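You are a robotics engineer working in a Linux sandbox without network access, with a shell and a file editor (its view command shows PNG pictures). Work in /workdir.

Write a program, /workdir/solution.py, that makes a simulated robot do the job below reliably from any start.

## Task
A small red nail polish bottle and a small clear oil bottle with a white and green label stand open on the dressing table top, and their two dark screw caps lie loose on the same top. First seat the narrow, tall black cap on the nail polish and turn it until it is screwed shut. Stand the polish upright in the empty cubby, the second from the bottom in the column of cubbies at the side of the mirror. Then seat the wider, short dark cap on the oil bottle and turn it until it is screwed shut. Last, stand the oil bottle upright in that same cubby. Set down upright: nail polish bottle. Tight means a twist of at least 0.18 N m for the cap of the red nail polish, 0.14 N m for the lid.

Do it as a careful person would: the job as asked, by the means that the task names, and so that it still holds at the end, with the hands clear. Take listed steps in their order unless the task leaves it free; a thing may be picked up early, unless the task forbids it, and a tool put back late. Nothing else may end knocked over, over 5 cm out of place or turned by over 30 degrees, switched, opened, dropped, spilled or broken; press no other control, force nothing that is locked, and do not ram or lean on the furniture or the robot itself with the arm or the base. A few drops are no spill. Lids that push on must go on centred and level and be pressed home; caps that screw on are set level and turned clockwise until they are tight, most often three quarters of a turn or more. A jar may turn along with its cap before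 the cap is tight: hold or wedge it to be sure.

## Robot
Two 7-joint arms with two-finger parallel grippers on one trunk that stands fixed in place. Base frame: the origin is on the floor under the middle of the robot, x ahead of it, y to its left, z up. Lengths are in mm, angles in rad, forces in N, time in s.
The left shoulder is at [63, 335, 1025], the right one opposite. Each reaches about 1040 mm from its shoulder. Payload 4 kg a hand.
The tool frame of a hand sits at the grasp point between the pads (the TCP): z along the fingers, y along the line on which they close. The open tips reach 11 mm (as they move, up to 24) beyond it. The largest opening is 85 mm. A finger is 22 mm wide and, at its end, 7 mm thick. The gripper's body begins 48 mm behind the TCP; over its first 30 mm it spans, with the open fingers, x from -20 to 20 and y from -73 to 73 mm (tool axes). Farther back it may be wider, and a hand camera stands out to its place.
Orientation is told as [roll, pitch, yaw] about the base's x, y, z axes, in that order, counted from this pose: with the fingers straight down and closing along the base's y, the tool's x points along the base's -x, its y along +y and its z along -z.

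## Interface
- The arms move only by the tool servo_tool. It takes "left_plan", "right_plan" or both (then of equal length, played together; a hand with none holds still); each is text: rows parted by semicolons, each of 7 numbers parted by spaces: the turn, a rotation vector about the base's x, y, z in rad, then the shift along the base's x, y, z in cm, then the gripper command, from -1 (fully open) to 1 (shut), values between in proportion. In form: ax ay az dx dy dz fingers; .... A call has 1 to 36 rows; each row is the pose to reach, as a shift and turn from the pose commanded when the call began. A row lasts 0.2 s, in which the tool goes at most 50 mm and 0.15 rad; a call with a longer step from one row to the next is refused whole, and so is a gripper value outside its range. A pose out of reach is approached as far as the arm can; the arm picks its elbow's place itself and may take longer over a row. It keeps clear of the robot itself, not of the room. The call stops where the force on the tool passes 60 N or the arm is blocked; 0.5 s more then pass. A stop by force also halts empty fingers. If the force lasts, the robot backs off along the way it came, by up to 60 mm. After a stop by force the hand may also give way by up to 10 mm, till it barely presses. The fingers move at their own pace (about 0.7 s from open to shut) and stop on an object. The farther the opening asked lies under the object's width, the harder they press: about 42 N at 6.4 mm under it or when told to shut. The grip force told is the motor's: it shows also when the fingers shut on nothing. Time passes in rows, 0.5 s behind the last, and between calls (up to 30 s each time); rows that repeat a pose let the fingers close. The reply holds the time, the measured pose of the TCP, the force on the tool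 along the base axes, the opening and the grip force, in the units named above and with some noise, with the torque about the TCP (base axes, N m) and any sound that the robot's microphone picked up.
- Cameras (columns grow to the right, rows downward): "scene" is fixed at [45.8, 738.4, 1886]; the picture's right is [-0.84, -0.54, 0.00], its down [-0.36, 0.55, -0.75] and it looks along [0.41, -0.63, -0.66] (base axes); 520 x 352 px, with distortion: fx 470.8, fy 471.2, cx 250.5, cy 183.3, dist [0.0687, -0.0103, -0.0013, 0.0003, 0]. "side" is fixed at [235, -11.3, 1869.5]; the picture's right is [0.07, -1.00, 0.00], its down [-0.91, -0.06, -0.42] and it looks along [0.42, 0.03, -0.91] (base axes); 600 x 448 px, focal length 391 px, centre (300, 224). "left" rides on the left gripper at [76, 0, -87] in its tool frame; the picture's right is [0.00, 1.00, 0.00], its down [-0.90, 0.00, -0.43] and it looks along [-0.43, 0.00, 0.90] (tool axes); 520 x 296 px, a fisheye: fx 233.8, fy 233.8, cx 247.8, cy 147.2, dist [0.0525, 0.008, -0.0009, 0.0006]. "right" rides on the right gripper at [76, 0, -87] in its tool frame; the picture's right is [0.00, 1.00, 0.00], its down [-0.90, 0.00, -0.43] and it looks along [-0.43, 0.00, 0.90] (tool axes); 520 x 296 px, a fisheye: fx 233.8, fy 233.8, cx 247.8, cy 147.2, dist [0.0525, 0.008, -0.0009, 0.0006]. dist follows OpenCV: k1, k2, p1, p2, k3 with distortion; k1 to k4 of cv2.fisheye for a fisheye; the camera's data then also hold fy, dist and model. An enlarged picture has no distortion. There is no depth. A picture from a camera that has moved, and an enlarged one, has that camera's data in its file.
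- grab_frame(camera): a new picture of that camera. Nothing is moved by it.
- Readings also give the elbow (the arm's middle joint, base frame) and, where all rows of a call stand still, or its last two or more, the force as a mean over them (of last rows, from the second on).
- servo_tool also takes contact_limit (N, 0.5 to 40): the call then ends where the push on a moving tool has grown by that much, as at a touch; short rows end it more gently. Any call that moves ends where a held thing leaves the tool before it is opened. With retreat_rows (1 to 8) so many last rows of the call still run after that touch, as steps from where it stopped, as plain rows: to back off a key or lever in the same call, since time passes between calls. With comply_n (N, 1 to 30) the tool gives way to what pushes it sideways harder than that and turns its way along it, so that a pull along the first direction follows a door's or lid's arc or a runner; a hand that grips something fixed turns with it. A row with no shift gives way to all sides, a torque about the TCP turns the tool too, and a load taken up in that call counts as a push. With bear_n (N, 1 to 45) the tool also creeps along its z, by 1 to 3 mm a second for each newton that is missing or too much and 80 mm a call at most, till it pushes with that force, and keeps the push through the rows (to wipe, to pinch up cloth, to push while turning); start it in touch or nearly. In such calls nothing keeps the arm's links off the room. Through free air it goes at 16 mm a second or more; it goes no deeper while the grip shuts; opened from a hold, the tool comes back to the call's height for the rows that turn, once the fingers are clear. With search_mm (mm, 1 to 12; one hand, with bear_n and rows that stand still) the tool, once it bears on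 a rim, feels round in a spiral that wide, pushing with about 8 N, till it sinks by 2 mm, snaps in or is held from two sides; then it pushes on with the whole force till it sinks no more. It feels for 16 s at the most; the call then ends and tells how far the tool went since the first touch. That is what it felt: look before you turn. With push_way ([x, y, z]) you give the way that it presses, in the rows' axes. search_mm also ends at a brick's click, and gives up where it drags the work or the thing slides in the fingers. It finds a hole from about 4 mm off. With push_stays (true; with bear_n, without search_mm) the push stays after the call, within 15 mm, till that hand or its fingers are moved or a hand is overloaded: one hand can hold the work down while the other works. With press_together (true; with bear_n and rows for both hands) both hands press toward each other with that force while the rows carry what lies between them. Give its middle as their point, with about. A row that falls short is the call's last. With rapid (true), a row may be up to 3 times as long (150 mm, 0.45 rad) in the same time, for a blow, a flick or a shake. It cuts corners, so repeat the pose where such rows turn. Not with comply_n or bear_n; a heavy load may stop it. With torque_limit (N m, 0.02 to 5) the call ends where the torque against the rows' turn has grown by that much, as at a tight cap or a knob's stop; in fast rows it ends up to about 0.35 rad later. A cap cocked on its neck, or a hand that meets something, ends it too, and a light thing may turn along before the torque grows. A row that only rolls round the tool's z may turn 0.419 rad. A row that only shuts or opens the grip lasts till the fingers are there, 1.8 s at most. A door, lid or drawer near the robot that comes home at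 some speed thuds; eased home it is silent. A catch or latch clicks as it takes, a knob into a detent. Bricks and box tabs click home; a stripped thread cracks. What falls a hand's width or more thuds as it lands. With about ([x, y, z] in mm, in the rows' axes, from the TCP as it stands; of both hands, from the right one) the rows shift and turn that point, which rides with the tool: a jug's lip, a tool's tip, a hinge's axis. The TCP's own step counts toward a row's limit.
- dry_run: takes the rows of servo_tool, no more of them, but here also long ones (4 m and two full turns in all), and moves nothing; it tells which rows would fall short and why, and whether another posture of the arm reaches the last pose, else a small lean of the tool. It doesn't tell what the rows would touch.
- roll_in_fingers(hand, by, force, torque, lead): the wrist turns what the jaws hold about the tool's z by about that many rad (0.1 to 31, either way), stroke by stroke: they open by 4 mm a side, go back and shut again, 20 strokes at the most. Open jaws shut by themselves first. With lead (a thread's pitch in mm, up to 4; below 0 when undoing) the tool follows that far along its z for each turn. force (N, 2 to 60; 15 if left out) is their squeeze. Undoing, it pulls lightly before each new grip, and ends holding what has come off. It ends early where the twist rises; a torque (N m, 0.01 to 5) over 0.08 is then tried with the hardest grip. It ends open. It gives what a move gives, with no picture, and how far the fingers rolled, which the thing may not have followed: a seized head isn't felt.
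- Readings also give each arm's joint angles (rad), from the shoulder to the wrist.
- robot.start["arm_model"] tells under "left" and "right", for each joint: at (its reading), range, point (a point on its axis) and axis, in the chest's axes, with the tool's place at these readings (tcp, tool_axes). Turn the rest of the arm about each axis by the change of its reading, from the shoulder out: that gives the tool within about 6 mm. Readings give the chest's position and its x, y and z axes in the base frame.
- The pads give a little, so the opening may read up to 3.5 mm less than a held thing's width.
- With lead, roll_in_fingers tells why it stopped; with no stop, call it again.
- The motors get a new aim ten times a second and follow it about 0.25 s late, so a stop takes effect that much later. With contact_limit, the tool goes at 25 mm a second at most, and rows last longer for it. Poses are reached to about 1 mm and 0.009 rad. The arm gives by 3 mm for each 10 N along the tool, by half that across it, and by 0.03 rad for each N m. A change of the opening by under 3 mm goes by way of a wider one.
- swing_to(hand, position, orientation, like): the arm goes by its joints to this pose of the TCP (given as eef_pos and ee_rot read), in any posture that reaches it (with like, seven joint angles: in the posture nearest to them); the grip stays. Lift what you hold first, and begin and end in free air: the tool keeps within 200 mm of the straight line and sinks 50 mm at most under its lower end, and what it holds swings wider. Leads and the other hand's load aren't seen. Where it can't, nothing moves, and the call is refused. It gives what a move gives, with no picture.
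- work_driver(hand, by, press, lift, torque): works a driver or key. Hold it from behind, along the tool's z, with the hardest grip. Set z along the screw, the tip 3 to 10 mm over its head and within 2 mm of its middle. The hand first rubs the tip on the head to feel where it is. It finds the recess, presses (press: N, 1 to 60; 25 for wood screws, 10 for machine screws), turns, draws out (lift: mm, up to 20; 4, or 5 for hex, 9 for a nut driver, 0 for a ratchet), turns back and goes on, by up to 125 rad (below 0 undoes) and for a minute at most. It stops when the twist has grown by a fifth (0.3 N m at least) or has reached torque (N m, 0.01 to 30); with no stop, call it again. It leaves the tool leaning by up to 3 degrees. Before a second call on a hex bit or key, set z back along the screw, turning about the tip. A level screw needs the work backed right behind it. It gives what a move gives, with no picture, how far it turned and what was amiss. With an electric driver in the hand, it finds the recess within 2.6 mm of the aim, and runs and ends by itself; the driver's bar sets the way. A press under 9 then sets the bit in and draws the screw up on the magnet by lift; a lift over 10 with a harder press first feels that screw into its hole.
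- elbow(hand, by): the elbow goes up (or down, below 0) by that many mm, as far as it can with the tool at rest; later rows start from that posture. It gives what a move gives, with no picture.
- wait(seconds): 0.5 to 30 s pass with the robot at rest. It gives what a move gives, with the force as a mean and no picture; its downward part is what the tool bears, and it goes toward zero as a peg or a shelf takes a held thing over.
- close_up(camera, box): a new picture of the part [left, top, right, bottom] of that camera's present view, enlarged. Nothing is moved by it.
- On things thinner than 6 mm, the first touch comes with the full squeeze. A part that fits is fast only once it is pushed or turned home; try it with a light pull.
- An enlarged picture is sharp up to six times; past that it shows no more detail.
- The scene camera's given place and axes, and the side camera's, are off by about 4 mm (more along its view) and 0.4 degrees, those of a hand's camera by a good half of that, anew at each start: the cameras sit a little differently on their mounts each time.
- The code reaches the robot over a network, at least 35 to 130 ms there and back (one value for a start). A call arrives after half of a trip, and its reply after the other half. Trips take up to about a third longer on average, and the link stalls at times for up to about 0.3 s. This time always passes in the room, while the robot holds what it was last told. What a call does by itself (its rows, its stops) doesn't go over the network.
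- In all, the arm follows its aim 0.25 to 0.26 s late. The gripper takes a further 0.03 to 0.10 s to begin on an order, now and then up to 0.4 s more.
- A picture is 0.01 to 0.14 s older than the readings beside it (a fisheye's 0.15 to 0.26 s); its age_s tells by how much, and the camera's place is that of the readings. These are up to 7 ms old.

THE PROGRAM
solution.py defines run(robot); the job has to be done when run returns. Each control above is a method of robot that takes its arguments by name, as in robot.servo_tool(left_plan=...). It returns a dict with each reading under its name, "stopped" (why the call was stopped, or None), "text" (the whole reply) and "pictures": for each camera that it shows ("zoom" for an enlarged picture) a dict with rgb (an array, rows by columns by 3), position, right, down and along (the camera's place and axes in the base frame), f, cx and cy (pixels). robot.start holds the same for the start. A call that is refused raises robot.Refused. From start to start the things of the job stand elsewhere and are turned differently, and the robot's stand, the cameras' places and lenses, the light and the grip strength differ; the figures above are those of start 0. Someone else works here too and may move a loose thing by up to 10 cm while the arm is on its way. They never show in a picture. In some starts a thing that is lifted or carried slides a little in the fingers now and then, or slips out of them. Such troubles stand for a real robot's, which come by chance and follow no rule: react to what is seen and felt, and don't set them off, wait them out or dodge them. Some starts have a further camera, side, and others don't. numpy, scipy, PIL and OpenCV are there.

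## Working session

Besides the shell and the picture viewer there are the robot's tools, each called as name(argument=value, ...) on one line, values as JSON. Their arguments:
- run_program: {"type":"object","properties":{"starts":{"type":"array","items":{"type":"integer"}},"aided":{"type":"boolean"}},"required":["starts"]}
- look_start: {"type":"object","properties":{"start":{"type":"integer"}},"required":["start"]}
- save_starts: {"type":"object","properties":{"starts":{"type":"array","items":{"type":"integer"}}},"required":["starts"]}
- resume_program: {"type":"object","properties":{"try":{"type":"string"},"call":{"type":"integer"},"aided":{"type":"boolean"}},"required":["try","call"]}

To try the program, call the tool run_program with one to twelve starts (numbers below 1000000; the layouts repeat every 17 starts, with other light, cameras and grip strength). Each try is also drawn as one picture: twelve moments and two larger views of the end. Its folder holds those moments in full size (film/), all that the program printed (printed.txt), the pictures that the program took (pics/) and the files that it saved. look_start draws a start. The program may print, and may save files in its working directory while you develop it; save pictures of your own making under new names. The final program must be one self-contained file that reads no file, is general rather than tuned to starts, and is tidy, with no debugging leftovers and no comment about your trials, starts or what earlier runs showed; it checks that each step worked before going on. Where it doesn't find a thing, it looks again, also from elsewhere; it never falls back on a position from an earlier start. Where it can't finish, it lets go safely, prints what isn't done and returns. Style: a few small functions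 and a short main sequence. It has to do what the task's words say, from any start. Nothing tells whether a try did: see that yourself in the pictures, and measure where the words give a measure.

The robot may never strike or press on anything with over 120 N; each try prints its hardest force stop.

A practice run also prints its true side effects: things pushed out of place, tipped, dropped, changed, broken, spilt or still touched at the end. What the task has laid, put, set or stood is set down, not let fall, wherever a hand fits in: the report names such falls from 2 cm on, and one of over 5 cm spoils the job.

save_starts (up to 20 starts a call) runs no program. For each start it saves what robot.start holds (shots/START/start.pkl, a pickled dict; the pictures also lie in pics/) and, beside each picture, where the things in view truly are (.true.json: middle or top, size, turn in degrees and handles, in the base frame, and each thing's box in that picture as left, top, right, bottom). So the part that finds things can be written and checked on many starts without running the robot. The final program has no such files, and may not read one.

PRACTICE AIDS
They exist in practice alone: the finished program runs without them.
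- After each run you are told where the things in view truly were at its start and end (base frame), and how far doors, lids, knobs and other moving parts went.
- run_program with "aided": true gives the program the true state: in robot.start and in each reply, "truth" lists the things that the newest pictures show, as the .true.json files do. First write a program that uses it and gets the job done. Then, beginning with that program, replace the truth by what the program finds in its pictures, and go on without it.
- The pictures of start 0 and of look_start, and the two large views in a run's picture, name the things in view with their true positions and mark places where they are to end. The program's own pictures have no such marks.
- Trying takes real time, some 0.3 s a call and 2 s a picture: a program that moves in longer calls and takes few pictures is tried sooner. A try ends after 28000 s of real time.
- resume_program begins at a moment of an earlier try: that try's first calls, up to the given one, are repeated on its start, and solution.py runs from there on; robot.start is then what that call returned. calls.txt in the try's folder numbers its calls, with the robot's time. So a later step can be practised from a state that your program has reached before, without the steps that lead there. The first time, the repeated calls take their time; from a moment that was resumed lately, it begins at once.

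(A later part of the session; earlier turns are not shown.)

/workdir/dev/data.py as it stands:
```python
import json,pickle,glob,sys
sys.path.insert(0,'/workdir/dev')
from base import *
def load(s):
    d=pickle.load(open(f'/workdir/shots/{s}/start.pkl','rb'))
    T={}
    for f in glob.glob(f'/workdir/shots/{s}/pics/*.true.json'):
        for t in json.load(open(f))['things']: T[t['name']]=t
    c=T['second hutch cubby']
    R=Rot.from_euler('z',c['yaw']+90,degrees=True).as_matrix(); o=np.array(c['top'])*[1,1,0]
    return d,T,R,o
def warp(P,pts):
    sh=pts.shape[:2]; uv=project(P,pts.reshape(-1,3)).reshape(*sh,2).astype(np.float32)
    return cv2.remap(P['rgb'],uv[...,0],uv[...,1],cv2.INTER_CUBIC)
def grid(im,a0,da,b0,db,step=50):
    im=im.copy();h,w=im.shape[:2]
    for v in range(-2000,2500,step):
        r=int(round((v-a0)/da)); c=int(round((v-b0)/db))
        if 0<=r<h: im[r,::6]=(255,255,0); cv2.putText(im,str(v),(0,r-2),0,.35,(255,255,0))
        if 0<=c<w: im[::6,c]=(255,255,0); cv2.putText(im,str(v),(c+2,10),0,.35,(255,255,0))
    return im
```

run_program(starts=[1048,1049,1050,1051,1052,1053,1054,1055,1056,1057,1058,1061])

```text
start 1048: the program ran to its end; ended at 552 s after 304 calls; force stops 0; side effects: none; picture: runs/036_start1048/film.png
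truly, at the start (base frame, mm): nail polish bottle middle [549.0, 163.0, 769.0], turned 152.0 degrees; second hutch cubby top [869.0, -131.0, 1078.0], turned -90.0 degrees; oil dropper bottle middle [551.0, -45.0, 790.0], turned 122.0 degrees
truly, at the end (base frame, mm): nail polish bottle middle [846.0, -176.0, 1097.0], turned 114.0 degrees; second hutch cubby top [869.0, -131.0, 1078.0], turned -90.0 degrees; oil dropper bottle middle [845.0, -118.0, 1118.0], turned 155.0 degrees
truly, parts that move: water spray pump slides from 0 (shut) to 5 (open) mm: -0 at the start, -0 to -0 on the way, -0 at the end; white roller drum turns from 0 (shut) to 360 (open) degrees: -1.6 at the start, -1.6 to -1.6 on the way, -1.6 at the end; scent pump slides from 0 (shut) to 2 (open) mm: -0 at the start, -0 to -0 on the way, -0 at the end; bare refill drum turns from 0 (shut) to 360 (open) degrees: 0 at the start, 0 to 0 on the way, 0 at the end; hair pin case lid turns from 0 (shut) to 115 (open) degrees: -0 at the start, -0 to -0 on the way, -0 at the end; wide dressing table drawer slides from 0 (shut) to 265 (open) mm: 0 at the start, 0 to 0 on the way, 0 at the end; upper dressing table drawer slides from 0 (shut) to 265 (open) mm: 0 at the start, 0 to 0 on the way, 0 at the end; lower dressing table drawer slides from 0 (shut) to 265 (open) mm: 0 at the start, 0 to 0 on the way, 0 at the end
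The tall cap is tight at 0.25 N m.
Trying again: the short cap was not set down.
The short cap is tight at 0.23 N m.

start 1049: the program ran to its end; ended at 538 s after 293 calls; force stops 0; side effects: none; picture: runs/036_start1049/film.png
truly, at the start (base frame, mm): nail polish bottle middle [473.0, -1.0, 769.0], turned -89.0 degrees; second hutch cubby top [663.0, -141.0, 1078.0], turned -135.0 degrees; oil dropper bottle middle [740.0, 134.0, 790.0], turned -70.0 degrees; hair spray can middle [636.0, -198.0, 1377.0], turned -135.0 degrees; lid middle [636.0, -198.0, 1444.0], turned -135.0 degrees; lotion cap middle [683.0, -64.0, 1024.0], turned -95.0 degrees; hand cream tube middle [638.0, -143.0, 977.0], turned -115.0 degrees; body lotion bottle middle [683.0, -64.0, 965.0], turned -95.0 degrees; tube cap middle [638.0, -143.0, 913.0], turned -115.0 degrees; shampoo cap middle [753.0, -23.0, 1048.0], turned -75.0 degrees; jar candle middle [665.0, -141.0, 1575.0], turned -135.0 degrees
truly, at the end (base frame, mm): nail polish bottle middle [683.0, -97.0, 1097.0], turned -160.0 degrees; second hutch cubby top [663.0, -141.0, 1078.0], turned -135.0 degrees; oil dropper bottle middle [643.0, -142.0, 1118.0], turned -99.0 degrees
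truly, parts that move: upper dressing table drawer slides from 0 (shut) to 265 (open) mm: 0 at the start, 0 to 0 on the way, 0 at the end; water spray pump slides from 0 (shut) to 5 (open) mm: -0 at the start, -0 to -0 on the way, -0 at the end; white roller drum turns from 0 (shut) to 360 (open) degrees: -1.6 at the start, -1.6 to -1.6 on the way, -1.6 at the end; hair pin case lid turns from 0 (shut) to 115 (open) degrees: -0 at the start, -0 to -0 on the way, -0 at the end; wide dressing table drawer slides from 0 (shut) to 265 (open) mm: 0 at the start, 0 to 0 on the way, 0 at the end; lower dressing table drawer slides from 0 (shut) to 265 (open) mm: 0 at the start, 0 to 0 on the way, 0 at the end; scent pump slides from 0 (shut) to 2 (open) mm: -0 at the start, -0 to -0 on the way, -0 at the end
The tall cap is tight at 0.26 N m.
The short cap is tight at 0.21 N m.

start 1050: the program ran to its end; ended at 1406 s after 552 calls; force stops 0; side effects: nail polish tipped; picture: runs/036_start1050/film.png
truly, at the start (base frame, mm): nail polish bottle middle [670.0, 25.0, 769.0], turned 114.0 degrees; second hutch cubby top [734.0, -212.0, 1078.0], turned -135.0 degrees; oil dropper bottle middle [471.0, -41.0, 790.0], turned 20.0 degrees; hair spray can middle [707.0, -269.0, 1377.0], turned -135.0 degrees; lid middle [707.0, -269.0, 1444.0], turned -135.0 degrees
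truly, at the end (base frame, mm): nail polish bottle middle [584.0, 95.0, 762.0], turned 178.0 degrees; second hutch cubby top [734.0, -212.0, 1078.0], turned -135.0 degrees; oil dropper bottle middle [471.0, -41.0, 790.0], turned 20.0 degrees
truly, parts that move: upper dressing table drawer slides from 0 (shut) to 265 (open) mm: 0 at the start, 0 to 0 on the way, 0 at the end; hair pin case lid turns from 0 (shut) to 115 (open) degrees: -0 at the start, -0 to -0 on the way, -0 at the end; water spray pump slides from 0 (shut) to 5 (open) mm: -0 at the start, -0 to -0 on the way, -0 at the end; white roller drum turns from 0 (shut) to 360 (open) degrees: -1.6 at the start, -1.6 to -1.6 on the way, -1.6 at the end; lower dressing table drawer slides from 0 (shut) to 265 (open) mm: 0 at the start, 0 to 0 on the way, 0 at the end; wide dressing table drawer slides from 0 (shut) to 265 (open) mm: 0 at the start, 0 to 0 on the way, 0 at the end
Trying again: the right hand was stopped: stopped in row 7 (right hand): the held thing left the tool; the commanded pose is now the measured one.
Trying again: the nail polish is not where it was expected.
Trying again: the nail polish has moved.
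Trying again: the nail polish is not where it was expected.
Trying again: the cap did not sink over the neck.
Trying again: the nail polish is not where it was expected.
Trying again: the nail polish is not where it was expected.
Trying again: the nail polish is not where it was expected.
Not done: screw the nail polish shut; stand the nail polish in the cubby; screw the oil bottle shut; stand the oil bottle in the cubby; check that the nail polish still stands there (it failed again and again).

start 1051: the program ran to its end; ended at 413 s after 236 calls; force stops 0; side effects: none; picture: runs/036_start1051/film.png
truly, at the start (base frame, mm): nail polish bottle middle [725.0, 248.0, 769.0], turned 151.0 degrees; second hutch cubby top [734.0, -212.0, 1078.0], turned -135.0 degrees; oil dropper bottle middle [608.0, 103.0, 790.0], turned 37.0 degrees; hair spray can middle [707.0, -269.0, 1377.0], turned -135.0 degrees; lid middle [707.0, -269.0, 1444.0], turned -135.0 degrees
truly, at the end (base frame, mm): nail polish bottle middle [750.0, -168.0, 1097.0], turned 114.0 degrees; second hutch cubby top [734.0, -212.0, 1078.0], turned -135.0 degrees; oil dropper bottle middle [709.0, -212.0, 1118.0], turned -11.0 degrees
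truly, parts that move: water spray pump slides from 0 (shut) to 5 (open) mm: -0 at the start, -0 to -0 on the way, -0 at the end; white roller drum turns from 0 (shut) to 360 (open) degrees: -1.6 at the start, -1.6 to -1.6 on the way, -1.6 at the end; upper dressing table drawer slides from 0 (shut) to 265 (open) mm: 0 at the start, 0 to 0 on the way, 0 at the end; wide dressing table drawer slides from 0 (shut) to 265 (open) mm: 0 at the start, 0 to 0 on the way, 0 at the end; hair pin case lid turns from 0 (shut) to 115 (open) degrees: -0 at the start, -0 to -0 on the way, -0 at the end; bare refill drum turns from 0 (shut) to 360 (open) degrees: 0 at the start, 0 to 0 on the way, 0 at the end; lower dressing table drawer slides from 0 (shut) to 265 (open) mm: 0 at the start, 0 to 0 on the way, 0 at the end
The tall cap is tight at 0.26 N m.
The short cap is tight at 0.23 N m.

start 1052: the program ran to its end; ended at 541 s after 287 calls; force stops 0; side effects: none; picture: runs/036_start1052/film.png
truly, at the start (base frame, mm): nail polish bottle middle [704.0, 96.0, 769.0], turned 92.0 degrees; second hutch cubby top [805.0, -212.0, 1078.0], turned -135.0 degrees; oil dropper bottle middle [825.0, 134.0, 790.0], turned -20.0 degrees
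truly, at the end (base frame, mm): nail polish bottle middle [826.0, -163.0, 1097.0], turned 50.0 degrees; second hutch cubby top [805.0, -212.0, 1078.0], turned -135.0 degrees; oil dropper bottle middle [786.0, -210.0, 1118.0], turned -65.0 degrees
truly, parts that move: white roller drum turns from 0 (shut) to 360 (open) degrees: -1.6 at the start, -1.6 to -1.6 on the way, -1.6 at the end; wide dressing table drawer slides from 0 (shut) to 265 (open) mm: 0 at the start, 0 to 0 on the way, 0 at the end; upper dressing table drawer slides from 0 (shut) to 265 (open) mm: 0 at the start, 0 to 0 on the way, 0 at the end; hair pin case lid turns from 0 (shut) to 115 (open) degrees: -0 at the start, -0 to -0 on the way, -0 at the end; lower dressing table drawer slides from 0 (shut) to 265 (open) mm: 0 at the start, 0 to 0 on the way, 0 at the end; water spray pump slides from 0 (shut) to 5 (open) mm: -0 at the start, -0 to -0 on the way, -0 at the end
The tall cap is tight at 0.26 N m.
The short cap is tight at 0.20 N m.

start 1053: the program ran to its end; ended at 910 s after 442 calls; force stops 0; side effects: none; picture: runs/036_start1053/film.png
truly, at the start (base frame, mm): nail polish bottle middle [491.0, 18.0, 769.0], turned -48.0 degrees; second hutch cubby top [734.0, -212.0, 1078.0], turned -135.0 degrees; oil dropper bottle middle [559.0, 32.0, 790.0], turned -154.0 degrees; hair spray can middle [707.0, -269.0, 1377.0], turned -135.0 degrees; lid middle [707.0, -269.0, 1444.0], turned -135.0 degrees
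truly, at the end (base frame, mm): nail polish bottle middle [750.0, -169.0, 1097.0], turned -89.0 degrees; second hutch cubby top [734.0, -212.0, 1078.0], turned -135.0 degrees; oil dropper bottle middle [701.0, -204.0, 1118.0], turned 179.0 degrees
truly, parts that move: water spray pump slides from 0 (shut) to 5 (open) mm: -0 at the start, -0 to -0 on the way, -0 at the end; upper dressing table drawer slides from 0 (shut) to 265 (open) mm: 0 at the start, 0 to 0 on the way, 0 at the end; lower dressing table drawer slides from 0 (shut) to 265 (open) mm: 0 at the start, 0 to 0 on the way, 0 at the end; white roller drum turns from 0 (shut) to 360 (open) degrees: -1.6 at the start, -1.6 to -1.6 on the way, -1.6 at the end; hair pin case lid turns from 0 (shut) to 115 (open) degrees: -0 at the start, -0 to -0 on the way, -0 at the end; wide dressing table drawer slides from 0 (shut) to 265 (open) mm: 0 at the start, 0 to 0 on the way, 0 at the end
Trying again: the nail polish is not where it was expected.
Trying again: the left hand was stopped: stopped in row 1 (left hand): the held thing left the tool; the commanded pose is now the measured one.
The tall cap is tight at 0.24 N m.
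Trying again: the right hand does not hold the nail polish.
The short cap is tight at 0.20 N m.

start 1054: the program ran to its end; ended at 405 s after 228 calls; force stops 0; side effects: none; picture: runs/036_start1054/film.png
truly, at the start (base frame, mm): nail polish bottle middle [531.0, 66.0, 769.0], turned -34.0 degrees; second hutch cubby top [819.0, -81.0, 1078.0], turned -90.0 degrees; oil dropper bottle middle [475.0, 166.0, 790.0], turned -129.0 degrees
truly, at the end (base frame, mm): nail polish bottle middle [807.0, -125.0, 1097.0], turned -74.0 degrees; second hutch cubby top [819.0, -81.0, 1078.0], turned -90.0 degrees; oil dropper bottle middle [805.0, -66.0, 1118.0], turned -163.0 degrees
truly, parts that move: water spray pump slides from 0 (shut) to 5 (open) mm: -0 at the start, -0 to -0 on the way, -0 at the end; upper dressing table drawer slides from 0 (shut) to 265 (open) mm: 0 at the start, 0 to 0 on the way, 0 at the end; white roller drum turns from 0 (shut) to 360 (open) degrees: -1.6 at the start, -1.6 to -1.6 on the way, -1.6 at the end; lower dressing table drawer slides from 0 (shut) to 265 (open) mm: 0 at the start, 0 to 0 on the way, 0 at the end; wide dressing table drawer slides from 0 (shut) to 265 (open) mm: 0 at the start, 0 to 0 on the way, 0 at the end; hair pin case lid turns from 0 (shut) to 115 (open) degrees: -0 at the start, -0 to -0 on the way, -0 at the end; scent pump slides from 0 (shut) to 2 (open) mm: -0 at the start, -0 to -0 on the way, -0 at the end; serum pump slides from 0 (shut) to 7 (open) mm: -0 at the start, -0 to -0 on the way, -0 at the end
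The tall cap is tight at 0.26 N m.
The short cap is tight at 0.20 N m.

start 1055: the program ran to its end; ended at 660 s after 312 calls; force stops 0; side effects: none; picture: runs/036_start1055/film.png
truly, at the start (base frame, mm): nail polish bottle middle [877.0, 109.0, 769.0], turned 105.0 degrees; second hutch cubby top [805.0, -212.0, 1078.0], turned -135.0 degrees; oil dropper bottle middle [818.0, -83.0, 790.0], turned -3.0 degrees
truly, at the end (base frame, mm): nail polish bottle middle [824.0, -168.0, 1097.0], turned 51.0 degrees; second hutch cubby top [805.0, -212.0, 1078.0], turned -135.0 degrees; oil dropper bottle middle [783.0, -210.0, 1118.0], turned -65.0 degrees
truly, parts that move: upper dressing table drawer slides from 0 (shut) to 265 (open) mm: 0 at the start, 0 to 0 on the way, 0 at the end; white roller drum turns from 0 (shut) to 360 (open) degrees: -1.6 at the start, -1.6 to -1.6 on the way, -1.6 at the end; hair pin case lid turns from 0 (shut) to 115 (open) degrees: -0 at the start, -0 to -0 on the way, -0 at the end; wide dressing table drawer slides from 0 (shut) to 265 (open) mm: 0 at the start, 0 to 0 on the way, 0 at the end; lower dressing table drawer slides from 0 (shut) to 265 (open) mm: 0 at the start, 0 to 0 on the way, 0 at the end; water spray pump slides from 0 (shut) to 5 (open) mm: -0 at the start, -0 to -0 on the way, -0 at the end
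The tall cap is tight at 0.29 N m.
The short cap is tight at 0.21 N m.

start 1056: the program ran to its end; ended at 683 s after 344 calls; force stops 0; side effects: none; picture: runs/036_start1056/film.png
truly, at the start (base frame, mm): nail polish bottle middle [641.0, -122.0, 769.0], turned 147.0 degrees; second hutch cubby top [734.0, -212.0, 1078.0], turned -135.0 degrees; oil dropper bottle middle [745.0, 7.0, 790.0], turned 164.0 degrees; hair spray can middle [707.0, -269.0, 1377.0], turned -135.0 degrees; lid middle [707.0, -269.0, 1444.0], turned -135.0 degrees
truly, at the end (base frame, mm): nail polish bottle middle [760.0, -167.0, 1097.0], turned 132.0 degrees; second hutch cubby top [734.0, -212.0, 1078.0], turned -135.0 degrees; oil dropper bottle middle [714.0, -217.0, 1118.0], turned 120.0 degrees
truly, parts that move: white roller drum turns from 0 (shut) to 360 (open) degrees: -1.6 at the start, -1.6 to -1.6 on the way, -1.6 at the end; water spray pump slides from 0 (shut) to 5 (open) mm: -0 at the start, -0 to -0 on the way, -0 at the end; wide dressing table drawer slides from 0 (shut) to 265 (open) mm: 0 at the start, 0 to 0 on the way, 0 at the end; upper dressing table drawer slides from 0 (shut) to 265 (open) mm: 0 at the start, 0 to 0 on the way, 0 at the end; lower dressing table drawer slides from 0 (shut) to 265 (open) mm: 0 at the start, 0 to 0 on the way, 0 at the end; hair pin case lid turns from 0 (shut) to 115 (open) degrees: -0 at the start, -0 to -0 on the way, -0 at the end
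The tall cap is tight at 0.27 N m.
Trying again: the oil bottle has moved.
Trying again: the oil bottle has moved.
The short cap is tight at 0.21 N m.

start 1057: the program ran to its end; ended at 635 s after 317 calls; force stops 0; side effects: none; picture: runs/036_start1057/film.png
truly, at the start (base frame, mm): nail polish bottle middle [804.0, 90.0, 769.0], turned 14.0 degrees; second hutch cubby top [805.0, -212.0, 1078.0], turned -135.0 degrees; oil dropper bottle middle [675.0, 45.0, 790.0], turned 120.0 degrees
truly, at the end (base frame, mm): nail polish bottle middle [824.0, -166.0, 1097.0], turned -30.0 degrees; second hutch cubby top [805.0, -212.0, 1078.0], turned -135.0 degrees; oil dropper bottle middle [781.0, -210.0, 1118.0], turned 75.0 degrees
truly, parts that move: white roller drum turns from 0 (shut) to 360 (open) degrees: -1.6 at the start, -1.6 to -1.6 on the way, -1.6 at the end; hair pin case lid turns from 0 (shut) to 115 (open) degrees: -0 at the start, -0 to -0 on the way, -0 at the end; upper dressing table drawer slides from 0 (shut) to 265 (open) mm: 0 at the start, 0 to 0 on the way, 0 at the end; wide dressing table drawer slides from 0 (shut) to 265 (open) mm: 0 at the start, 0 to 0 on the way, 0 at the end; lower dressing table drawer slides from 0 (shut) to 265 (open) mm: 0 at the start, 0 to 0 on the way, 0 at the end; water spray pump slides from 0 (shut) to 5 (open) mm: -0 at the start, -0 to -0 on the way, -0 at the end
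Trying again: the left hand was stopped: stopped in row 7 (left hand): the held thing left the tool; the commanded pose is now the measured one.
The tall cap is tight at 0.26 N m.
The short cap is tight at 0.22 N m.

start 1058: the program ran to its end; ended at 652 s after 323 calls; force stops 0; side effects: none; picture: runs/036_start1058/film.png
truly, at the start (base frame, mm): nail polish bottle middle [816.0, 57.0, 769.0], turned -131.0 degrees; second hutch cubby top [734.0, -212.0, 1078.0], turned -135.0 degrees; oil dropper bottle middle [574.0, -141.0, 790.0], turned -148.0 degrees; hair spray can middle [707.0, -269.0, 1377.0], turned -135.0 degrees; lid middle [707.0, -269.0, 1444.0], turned -135.0 degrees
truly, at the end (base frame, mm): nail polish bottle middle [753.0, -169.0, 1097.0], turned -164.0 degrees; second hutch cubby top [734.0, -212.0, 1078.0], turned -135.0 degrees; oil dropper bottle middle [709.0, -211.0, 1118.0], turned -160.0 degrees
truly, parts that move: water spray pump slides from 0 (shut) to 5 (open) mm: -0 at the start, -0 to -0 on the way, -0 at the end; hair pin case lid turns from 0 (shut) to 115 (open) degrees: -0 at the start, -0 to -0 on the way, -0 at the end; upper dressing table drawer slides from 0 (shut) to 265 (open) mm: 0 at the start, 0 to 0 on the way, 0 at the end; white roller drum turns from 0 (shut) to 360 (open) degrees: -1.6 at the start, -1.6 to -1.6 on the way, -1.6 at the end; wide dressing table drawer slides from 0 (shut) to 265 (open) mm: 0 at the start, 0 to 0 on the way, 0 at the end; lower dressing table drawer slides from 0 (shut) to 265 (open) mm: 0 at the start, 0 to 0 on the way, 0 at the end
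Trying again: the right hand was stopped: stopped in row 8 (right hand): the held thing left the tool; the commanded pose is now the measured one.
The tall cap is tight at 0.26 N m.
The short cap is tight at 0.20 N m.

start 1061: the program ran to its end; ended at 615 s after 299 calls; force stops 0; side effects: none; picture: runs/036_start1061/film.png
truly, at the start (base frame, mm): nail polish bottle middle [738.0, -76.0, 769.0], turned 168.0 degrees; second hutch cubby top [734.0, -212.0, 1078.0], turned -135.0 degrees; oil dropper bottle middle [604.0, 116.0, 790.0], turned -20.0 degrees; hair spray can middle [707.0, -269.0, 1377.0], turned -135.0 degrees; lid middle [707.0, -269.0, 1444.0], turned -135.0 degrees
truly, at the end (base frame, mm): nail polish bottle middle [753.0, -169.0, 1097.0], turned -169.0 degrees; second hutch cubby top [734.0, -212.0, 1078.0], turned -135.0 degrees; oil dropper bottle middle [709.0, -211.0, 1118.0], turned -63.0 degrees
truly, parts that move: white roller drum turns from 0 (shut) to 360 (open) degrees: -1.6 at the start, -1.6 to -1.6 on the way, -1.6 at the end; upper dressing table drawer slides from 0 (shut) to 265 (open) mm: 0 at the start, 0 to 0 on the way, 0 at the end; hair pin case lid turns from 0 (shut) to 115 (open) degrees: -0 at the start, -0 to -0 on the way, -0 at the end; lower dressing table drawer slides from 0 (shut) to 265 (open) mm: 0 at the start, 0 to 0 on the way, 0 at the end; water spray pump slides from 0 (shut) to 5 (open) mm: -0 at the start, -0 to -0 on the way, -0 at the end; wide dressing table drawer slides from 0 (shut) to 265 (open) mm: 0 at the start, 0 to 0 on the way, 0 at the end
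The tall cap is tight at 0.27 N m.
The short cap is tight at 0.22 N m.
```

```bash
cd /workdir && cp solution.py dev/keep/final_036.py; cat > dev/sheet.py <<'EOF'
import sys,glob,cv2,numpy as np,json
d=glob.glob(f'/workdir/runs/{sys.argv[1]}')[0]; a,b=int(sys.argv[2]),int(sys.argv[3]); S=int(sys.argv[4]) if len(sys.argv)>4 else 150
calls=[int(l.split()[0]) for l in open(d+'/calls.txt') if 'close_up' in l]
fs=sorted(glob.glob(d+'/pics/*_zoom.png')); assert len(fs)==len(calls),(len(fs),len(calls))
ims=[]
for c,f in zip(calls,fs):
    if a<=c<=b:
        im=cv2.resize(cv2.imread(f),(S,S),interpolation=cv2.INTER_AREA); im=(255*(im/255.)**0.6).astype(np.uint8)
        cv2.putText(im,f'c{c} p{f.split("/")[-1][:3]}',(2,12),0,.42,(0,255,255)); ims.append(im)
n=1500//S; ims+=[0*ims[0]]*(-len(ims)%n)
cv2.imwrite('/tmp/m.png',np.vstack([np.hstack(ims[i:i+n]) for i in range(0,len(ims),n)]))
EOF
python3 dev/sheet.py 036_start1050 0 270; awk '{printf "%s%s ", ($1%10==0?$1":":""), substr($4,1,2)}' runs/036_start1050/calls.txt
```

```text
sw sw sw cl cl cl sw sw sw 10:sw cl cl cl wa cl wa cl wa cl 20:wa cl se sw sw wa cl se wa cl 30:se se se se se se se sw sw sw 40:sw cl cl cl sw sw cl cl cl wa 50:cl wa cl wa cl wa cl sw se sw 60:sw wa cl se wa cl se se se se 70:se se se se se se wa cl sw sw 80:se sw sw sw sw sw wa cl se wa 90:cl se se se se se se se se se 100:se wa cl se sw wa cl se wa cl 110:se se se sw sw wa cl se se se 120:sw sw sw sw sw sw sw cl cl cl 130:sw sw sw sw cl cl cl wa cl wa 140:cl wa cl wa cl wa cl wa cl wa 150:cl wa cl wa cl sw sw sw sw cl 160:cl cl wa cl sw se sw sw sw sw 170:wa cl se se wa cl se se se sw 180:sw sw sw sw cl cl cl sw sw sw 190:cl cl cl wa cl wa cl wa cl wa 200:cl wa cl wa cl wa cl wa cl wa 210:cl sw sw sw cl cl cl wa cl sw 220:se sw sw sw sw wa cl se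 se wa 230:cl se se se sw sw wa cl se se 240:se sw sw sw sw sw sw cl cl cl 250:sw sw sw cl cl cl wa cl wa cl 260:wa cl wa cl wa cl wa cl wa cl 270:wa cl wa cl sw sw cl cl cl wa 280:cl sw sw se sw sw sw sw wa cl 290:se se wa cl se se se sw sw wa 300:cl se wa cl se sw wa cl se wa 310:cl se wa cl se se se se se se 320:se se se se se se se se se se 330:se se se se se se se se se se 340:se sw sw sw sw sw sw cl cl cl 350:sw sw cl cl cl wa cl wa cl wa 360:cl wa cl wa cl wa cl wa cl wa 370:cl wa cl sw sw sw cl cl cl wa 380:cl sw sw se sw sw sw sw sw sw 390:wa cl se wa cl se se se se sw 400:sw wa cl se se se sw sw sw sw 410:sw sw sw sw cl cl cl sw sw cl 420:cl cl wa cl wa cl wa cl wa cl 430:wa cl wa cl wa cl wa cl wa cl 440:sw sw sw cl cl cl wa cl sw sw 450:se sw sw sw sw sw wa cl se se 460:wa cl se se se sw sw wa cl se 470:se se sw sw sw sw sw cl cl cl 480:sw sw sw cl cl cl wa cl wa cl 490:wa cl wa cl wa cl wa cl wa cl 500:wa cl wa cl sw sw sw cl cl cl 510:wa cl se sw wa cl se se wa cl 520:se se se se se se se se se wa 530:cl sw sw sw se sw sw sw sw sw 540:sw wa cl se wa cl se se se sw 550:sw sw sw 
```

View /tmp/m.png

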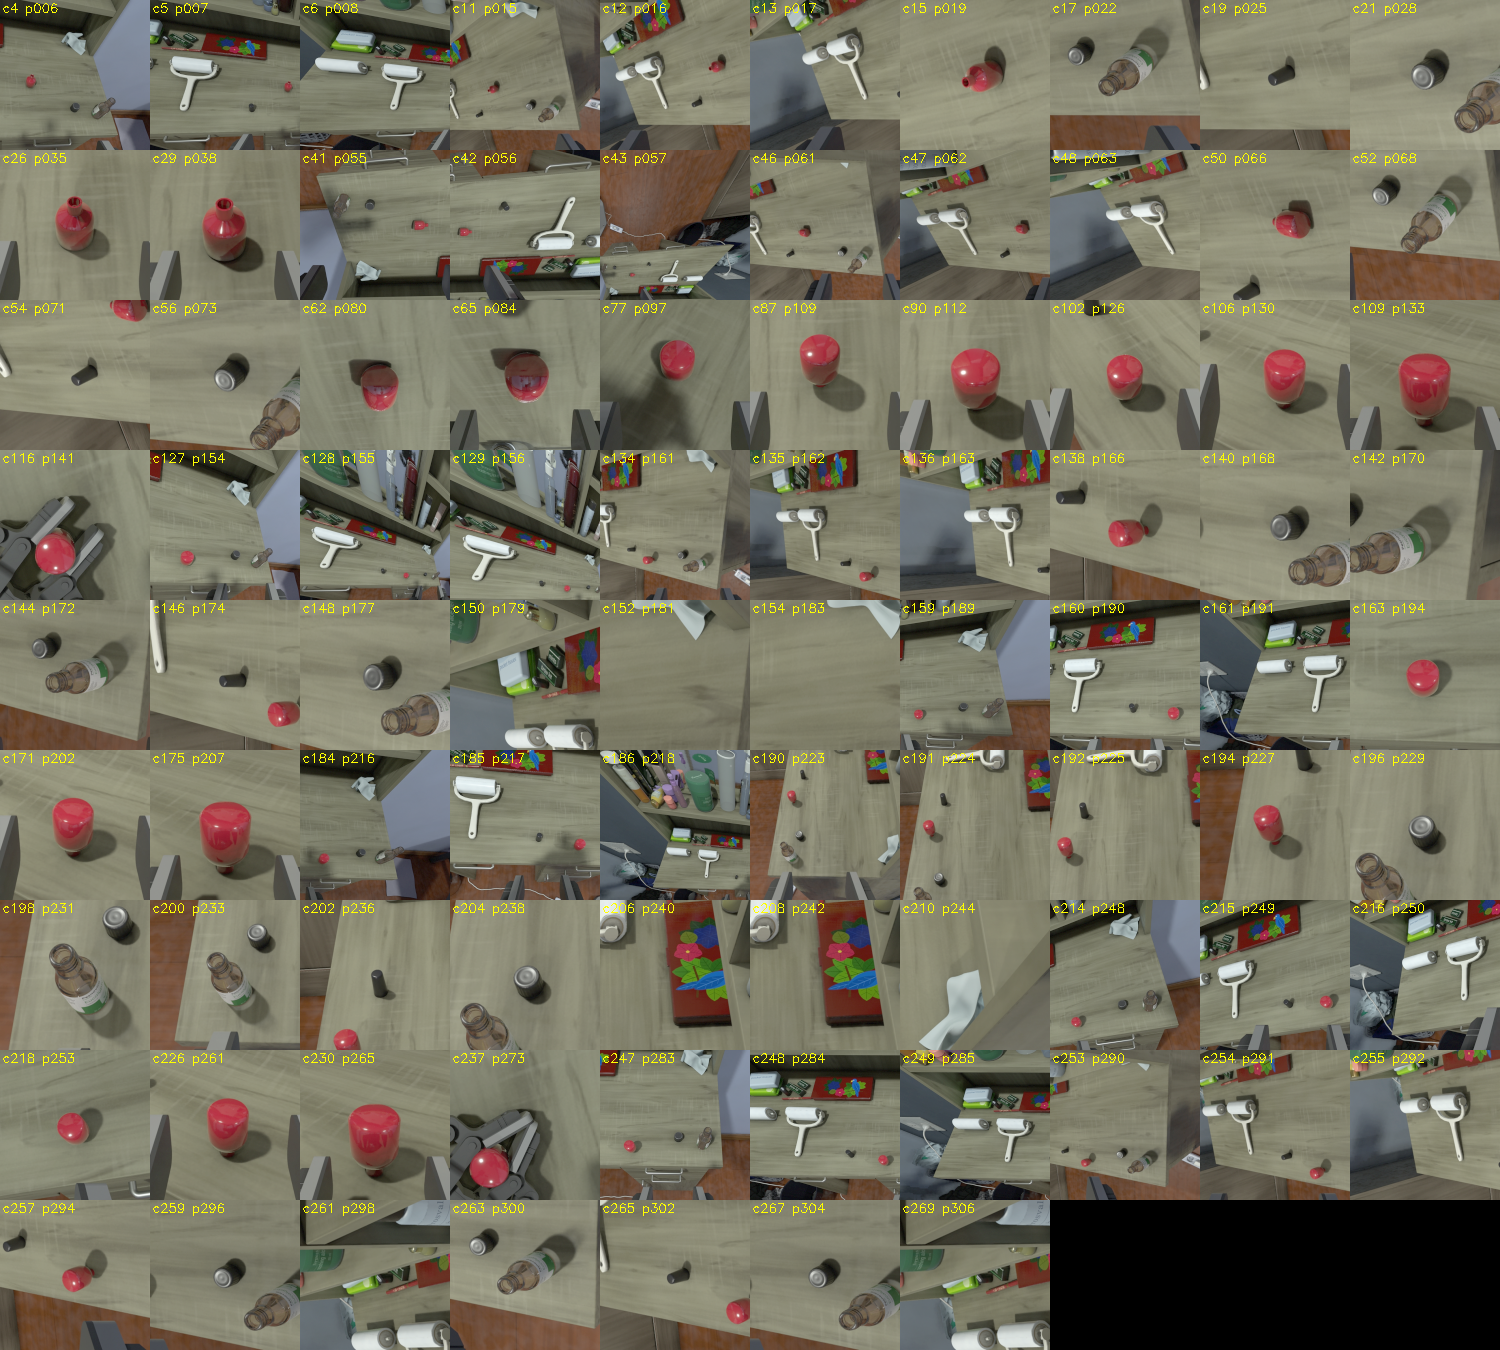

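```bash
cd /workdir && ls dev; cat dev/debug.py | head -70; cat runs/036_start1050/pics/066_zoom.json | head -c 700; cat dev/t_plan.py | head -50
```

```text
base.py
build.sh
calls.py
ck_inc.py
data.py
debug.py
e1.py
e2.py
e3.py
e4.py
e5.py
e6.py
e7.py
e8.py
e9.py
ed.py
ends.py
final.sh
fine.py
hollow.py
keep
lk.py
looks.py
mk_resume.py
mkset.py
mont.py
raw.py
rep.py
sheet.py
sv.py
t_ck.py
t_dresser.py
t_edge.py
t_fit.py
t_gen.py
t_lie.py
t_mov.py
t_plan.py
t_rand.py
t_rec.py
t_set.py
t_und2.py
t_under.py
tr.py
util.py
x1.py
x_cub.py
x_drop.py
x_drop2.py
x_flip.py
x_lay.py
x_resume.py
x_touch.py
x_under.py


class DEBUG:
    import time, pickle
    rig = None; t0 = time.time(); n = 0; log = open('log.txt', 'w', buffering=1); looks = []; step = 0
    full = open('full.txt', 'w', buffering=1)
    NAMES = {'nail polish': 'nail polish bottle', 'tall cap': 'cap of the red nail polish', 'oil bottle': 'oil dropper bottle', 'short cap': 'lid'}
    @staticmethod
    def f(v):
        if isinstance(v, Grip): return f'<{v.arm.name} {v.foot.round()[:2]} h{v.heading:.0f} d{v.dip} b{v.bend}{" roll" * bool(v.roll)}{" ends" * bool(v.span != v.thing.width)}>'
        if isinstance(v, np.ndarray): return str(np.round(v, 2).tolist())
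        if isinstance(v, float): return '%.3f' % v
        return str(v)[:260]
    @staticmethod
    def say(*a):
        print('#%d %.0fs r%.0f' % (DEBUG.n, DEBUG.rig.reading['time_s'], DEBUG.time.time() - DEBUG.t0), *map(DEBUG.f, a), file=DEBUG.log)
    @staticmethod
    def look(arm, thing, pic, fit, seen, fitter=None):
        T = [(arm.rig.from_base(t['centre']), t.get('tilt')) for t in arm.rig.reading.get('truth', []) if t['name'] == DEBUG.NAMES[thing.name] and t['centre'][2] < 1250]
        k = len(DEBUG.looks); DEBUG.looks.append(k); foot = seen.foot
        DEBUG.say('look%d' % k, arm.name, thing.name, fit, foot, 'moved', (foot - thing.foot)[:2], *(('err', (foot - T[0][0])[:2], T[0][0][2], T[0][1]) if T else ()), *(('axis', seen.axis) if not seen.upright else ()), 'capped' * seen.capped, 'REC' * (fitter is recognise))
        DEBUG.pickle.dump((pic, DEBUG.flat(thing), DEBUG.flat(seen), fit, T), open('look%02d.pkl' % k, 'wb'))
    @staticmethod
    def failed(rig):
        import sys, traceback
        e = sys.exc_info(); DEBUG.say('FAILED', e[1], [f.name for f in traceback.extract_tb(e[2])][1:])
    @staticmethod
    def end(rig):
        DEBUG.say('end')
    @staticmethod
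    def flat(t):
        return dict(name=t.name, foot=t.foot, axis=t.axis, capped=t.capped, tight=t.tight, lost_at=t.lost_at)
    @staticmethod
    def checkpoint(rig):
        DEBUG.pickle.dump(dict(step=DEBUG.step, things=[DEBUG.flat(t) for b in rig.bottles for t in (b, b.cap)], start=DEBUG.start,
                               rig={k: getattr(rig, k) for k in ('axes', 'origin', 'clutter', 'overview', 'failures')}, openings=[a.opening for a in rig.arms],
                               reading={k: v for k, v in rig.reading.items() if k != 'pictures'}), open('ck%03d.pkl' % DEBUG.n, 'wb'))


_call = Rig.call
def _logged(self, control, **k):
    DEBUG.rig = self
    try:
        r = _call(self, control, **k)
    except Failed as e:
        DEBUG.say('   refused:', e, k.get('hand'), *(a.read('joint angles') for a in self.arms), np.array(k.get('like', 0))); raise
    DEBUG.n += 1
    short = {a: (v.split(';')[-1] + ' x%d' % len(v.split(';')) if isinstance(v, str) and ';' in v else np.round(v, 2).tolist() if isinstance(v, list) else v) for a, v in k.items()}
    print('#%d' % DEBUG.n, control, short, '\n   ', r['text'].replace('\n', ' | ')[:1500], file=DEBUG.full)
    if r.get('stopped') and control in ('servo_tool', 'swing_to') and not {'contact_limit', 'bear_n'} & set(k): DEBUG.say('   stopped:', r['stopped'])
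    if control == 'swing_to':
        a = self.arms[k['hand'] == 'right']; d = abs(a.read('joint angles') - k['like']).max()
        if d > 0.3: DEBUG.say('   swing off', a.name, a.read('joint angles'), np.array(k['like']))
    return r
Rig.call = _logged
_init = Rig.__init__
def _i(self, robot, things):
    DEBUG.start = dict(robot.start); DEBUG.rig = self; _init(self, robot, things)
Rig.__init__ = _i
_attempt, _take_stock = attempt, take_stock
def attempt(rig, *a):
    DEBUG.checkpoint(rig); _attempt(rig, *a); DEBUG.step += 1
def take_stock(rig, *a):
    DEBUG.checkpoint(rig); _take_stock(rig, *a)
{"position": [461.8, -330.8, 1122.1], "right": [-0.7558, -0.4787, -0.4469], "down": [-0.6527, 0.6057, 0.4551], "along": [0.0528, 0.6356, -0.7702], "f": 1758.8, "cx": 891.5, "cy": 539.1, "age_s": 0.202}import sys,time,glob; sys.path.insert(0,'/workdir/dev')
from data import load
exec(''.join(open(f).read() for f in sorted(glob.glob('/workdir/src/*.py'))))
class Fake:
    Refused=RuntimeError
def clutter():
    B=[(-310,-195,410,435,22),(-200,-125,358,490,46),(-175,-125,535,662,46),(-82,-56,200,670,46),(-68,-56,-88,-10,34)]
    return np.array([(x,y,750+z) for a,b,c,d,h in B for x in np.arange(a,b+1,10) for y in np.arange(c,d+1,10) for z in range(10,h+1,12)],float)
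def gs(g): return f'{g.arm.name[0]}{g.foot.round().astype(int)[:2]}h{g.heading:.0f}d{g.dip}b{g.bend}'
def setup(s):
    d,T,R,o=load(s); f=Fake(); f.start=d
    p,o_=make_bottles(); things=[p,p.cap,o_,o_.cap]; rig=Rig(f,[p,o_]); rig.axes,rig.origin=R,o; rig.clutter=clutter()
    for t,n in ((things[0],'nail polish bottle'),(things[2],'oil dropper bottle')): t.foot=rig.from_base(T[n]['centre'])*[1,1,0]+UP*TOP
    things[1].foot=np.array([-299,241,TOP]); things[3].foot=np.array([-289,1,TOP])
    return rig,things
rng=np.random.default_rng(0); OUT=[]
def carry(plan):
    if not plan: raise Failed('no carry')
    a,w,b=plan; thing=a.thing; OUT.append(f'{thing.name[:4]} {gs(a)}>{gs(b)} lift{round(w[0][0][2]-a.point[2])} s{min(a.slack(),b.slack(),carry_way(a,b.point,b.axes)[0]):.1f}'); thing.axis=b.thing.axis; thing.foot=b.foot+rng.normal(size=3)*[2,2,0]
def whole(rig,things):
    ok=True
    for bottle,cap in (things[:2],things[2:]):
      t0=time.time(); OUT.clear()
      try:
        hold,turn,(take,w)=arrange(rig,bottle)
        OUT.append(f'HOLD {gs(hold)} s{hold.slack():.1f} off{turn.heading-hold.heading} s{best(turning_grips(hold))[0]:.1f} take h{take.heading} s{plan_fetch(hold,turn,cap)[0]:.1f} lift{round(w[0][0][2]-take.point[2])}')
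        bottle.capped=bottle.tight=True; shelve(rig,bottle)
      except Failed as e: OUT.append(f'FAILED {e}'); ok=False
      print('    ',' | '.join(OUT),'t%.0f'%(time.time()-t0),flush=True)
    return ok
if __name__=='__main__':
  for s in map(int,sys.argv[1:]):
    rig,things=setup(s); print('start',s); whole(rig,things)
```

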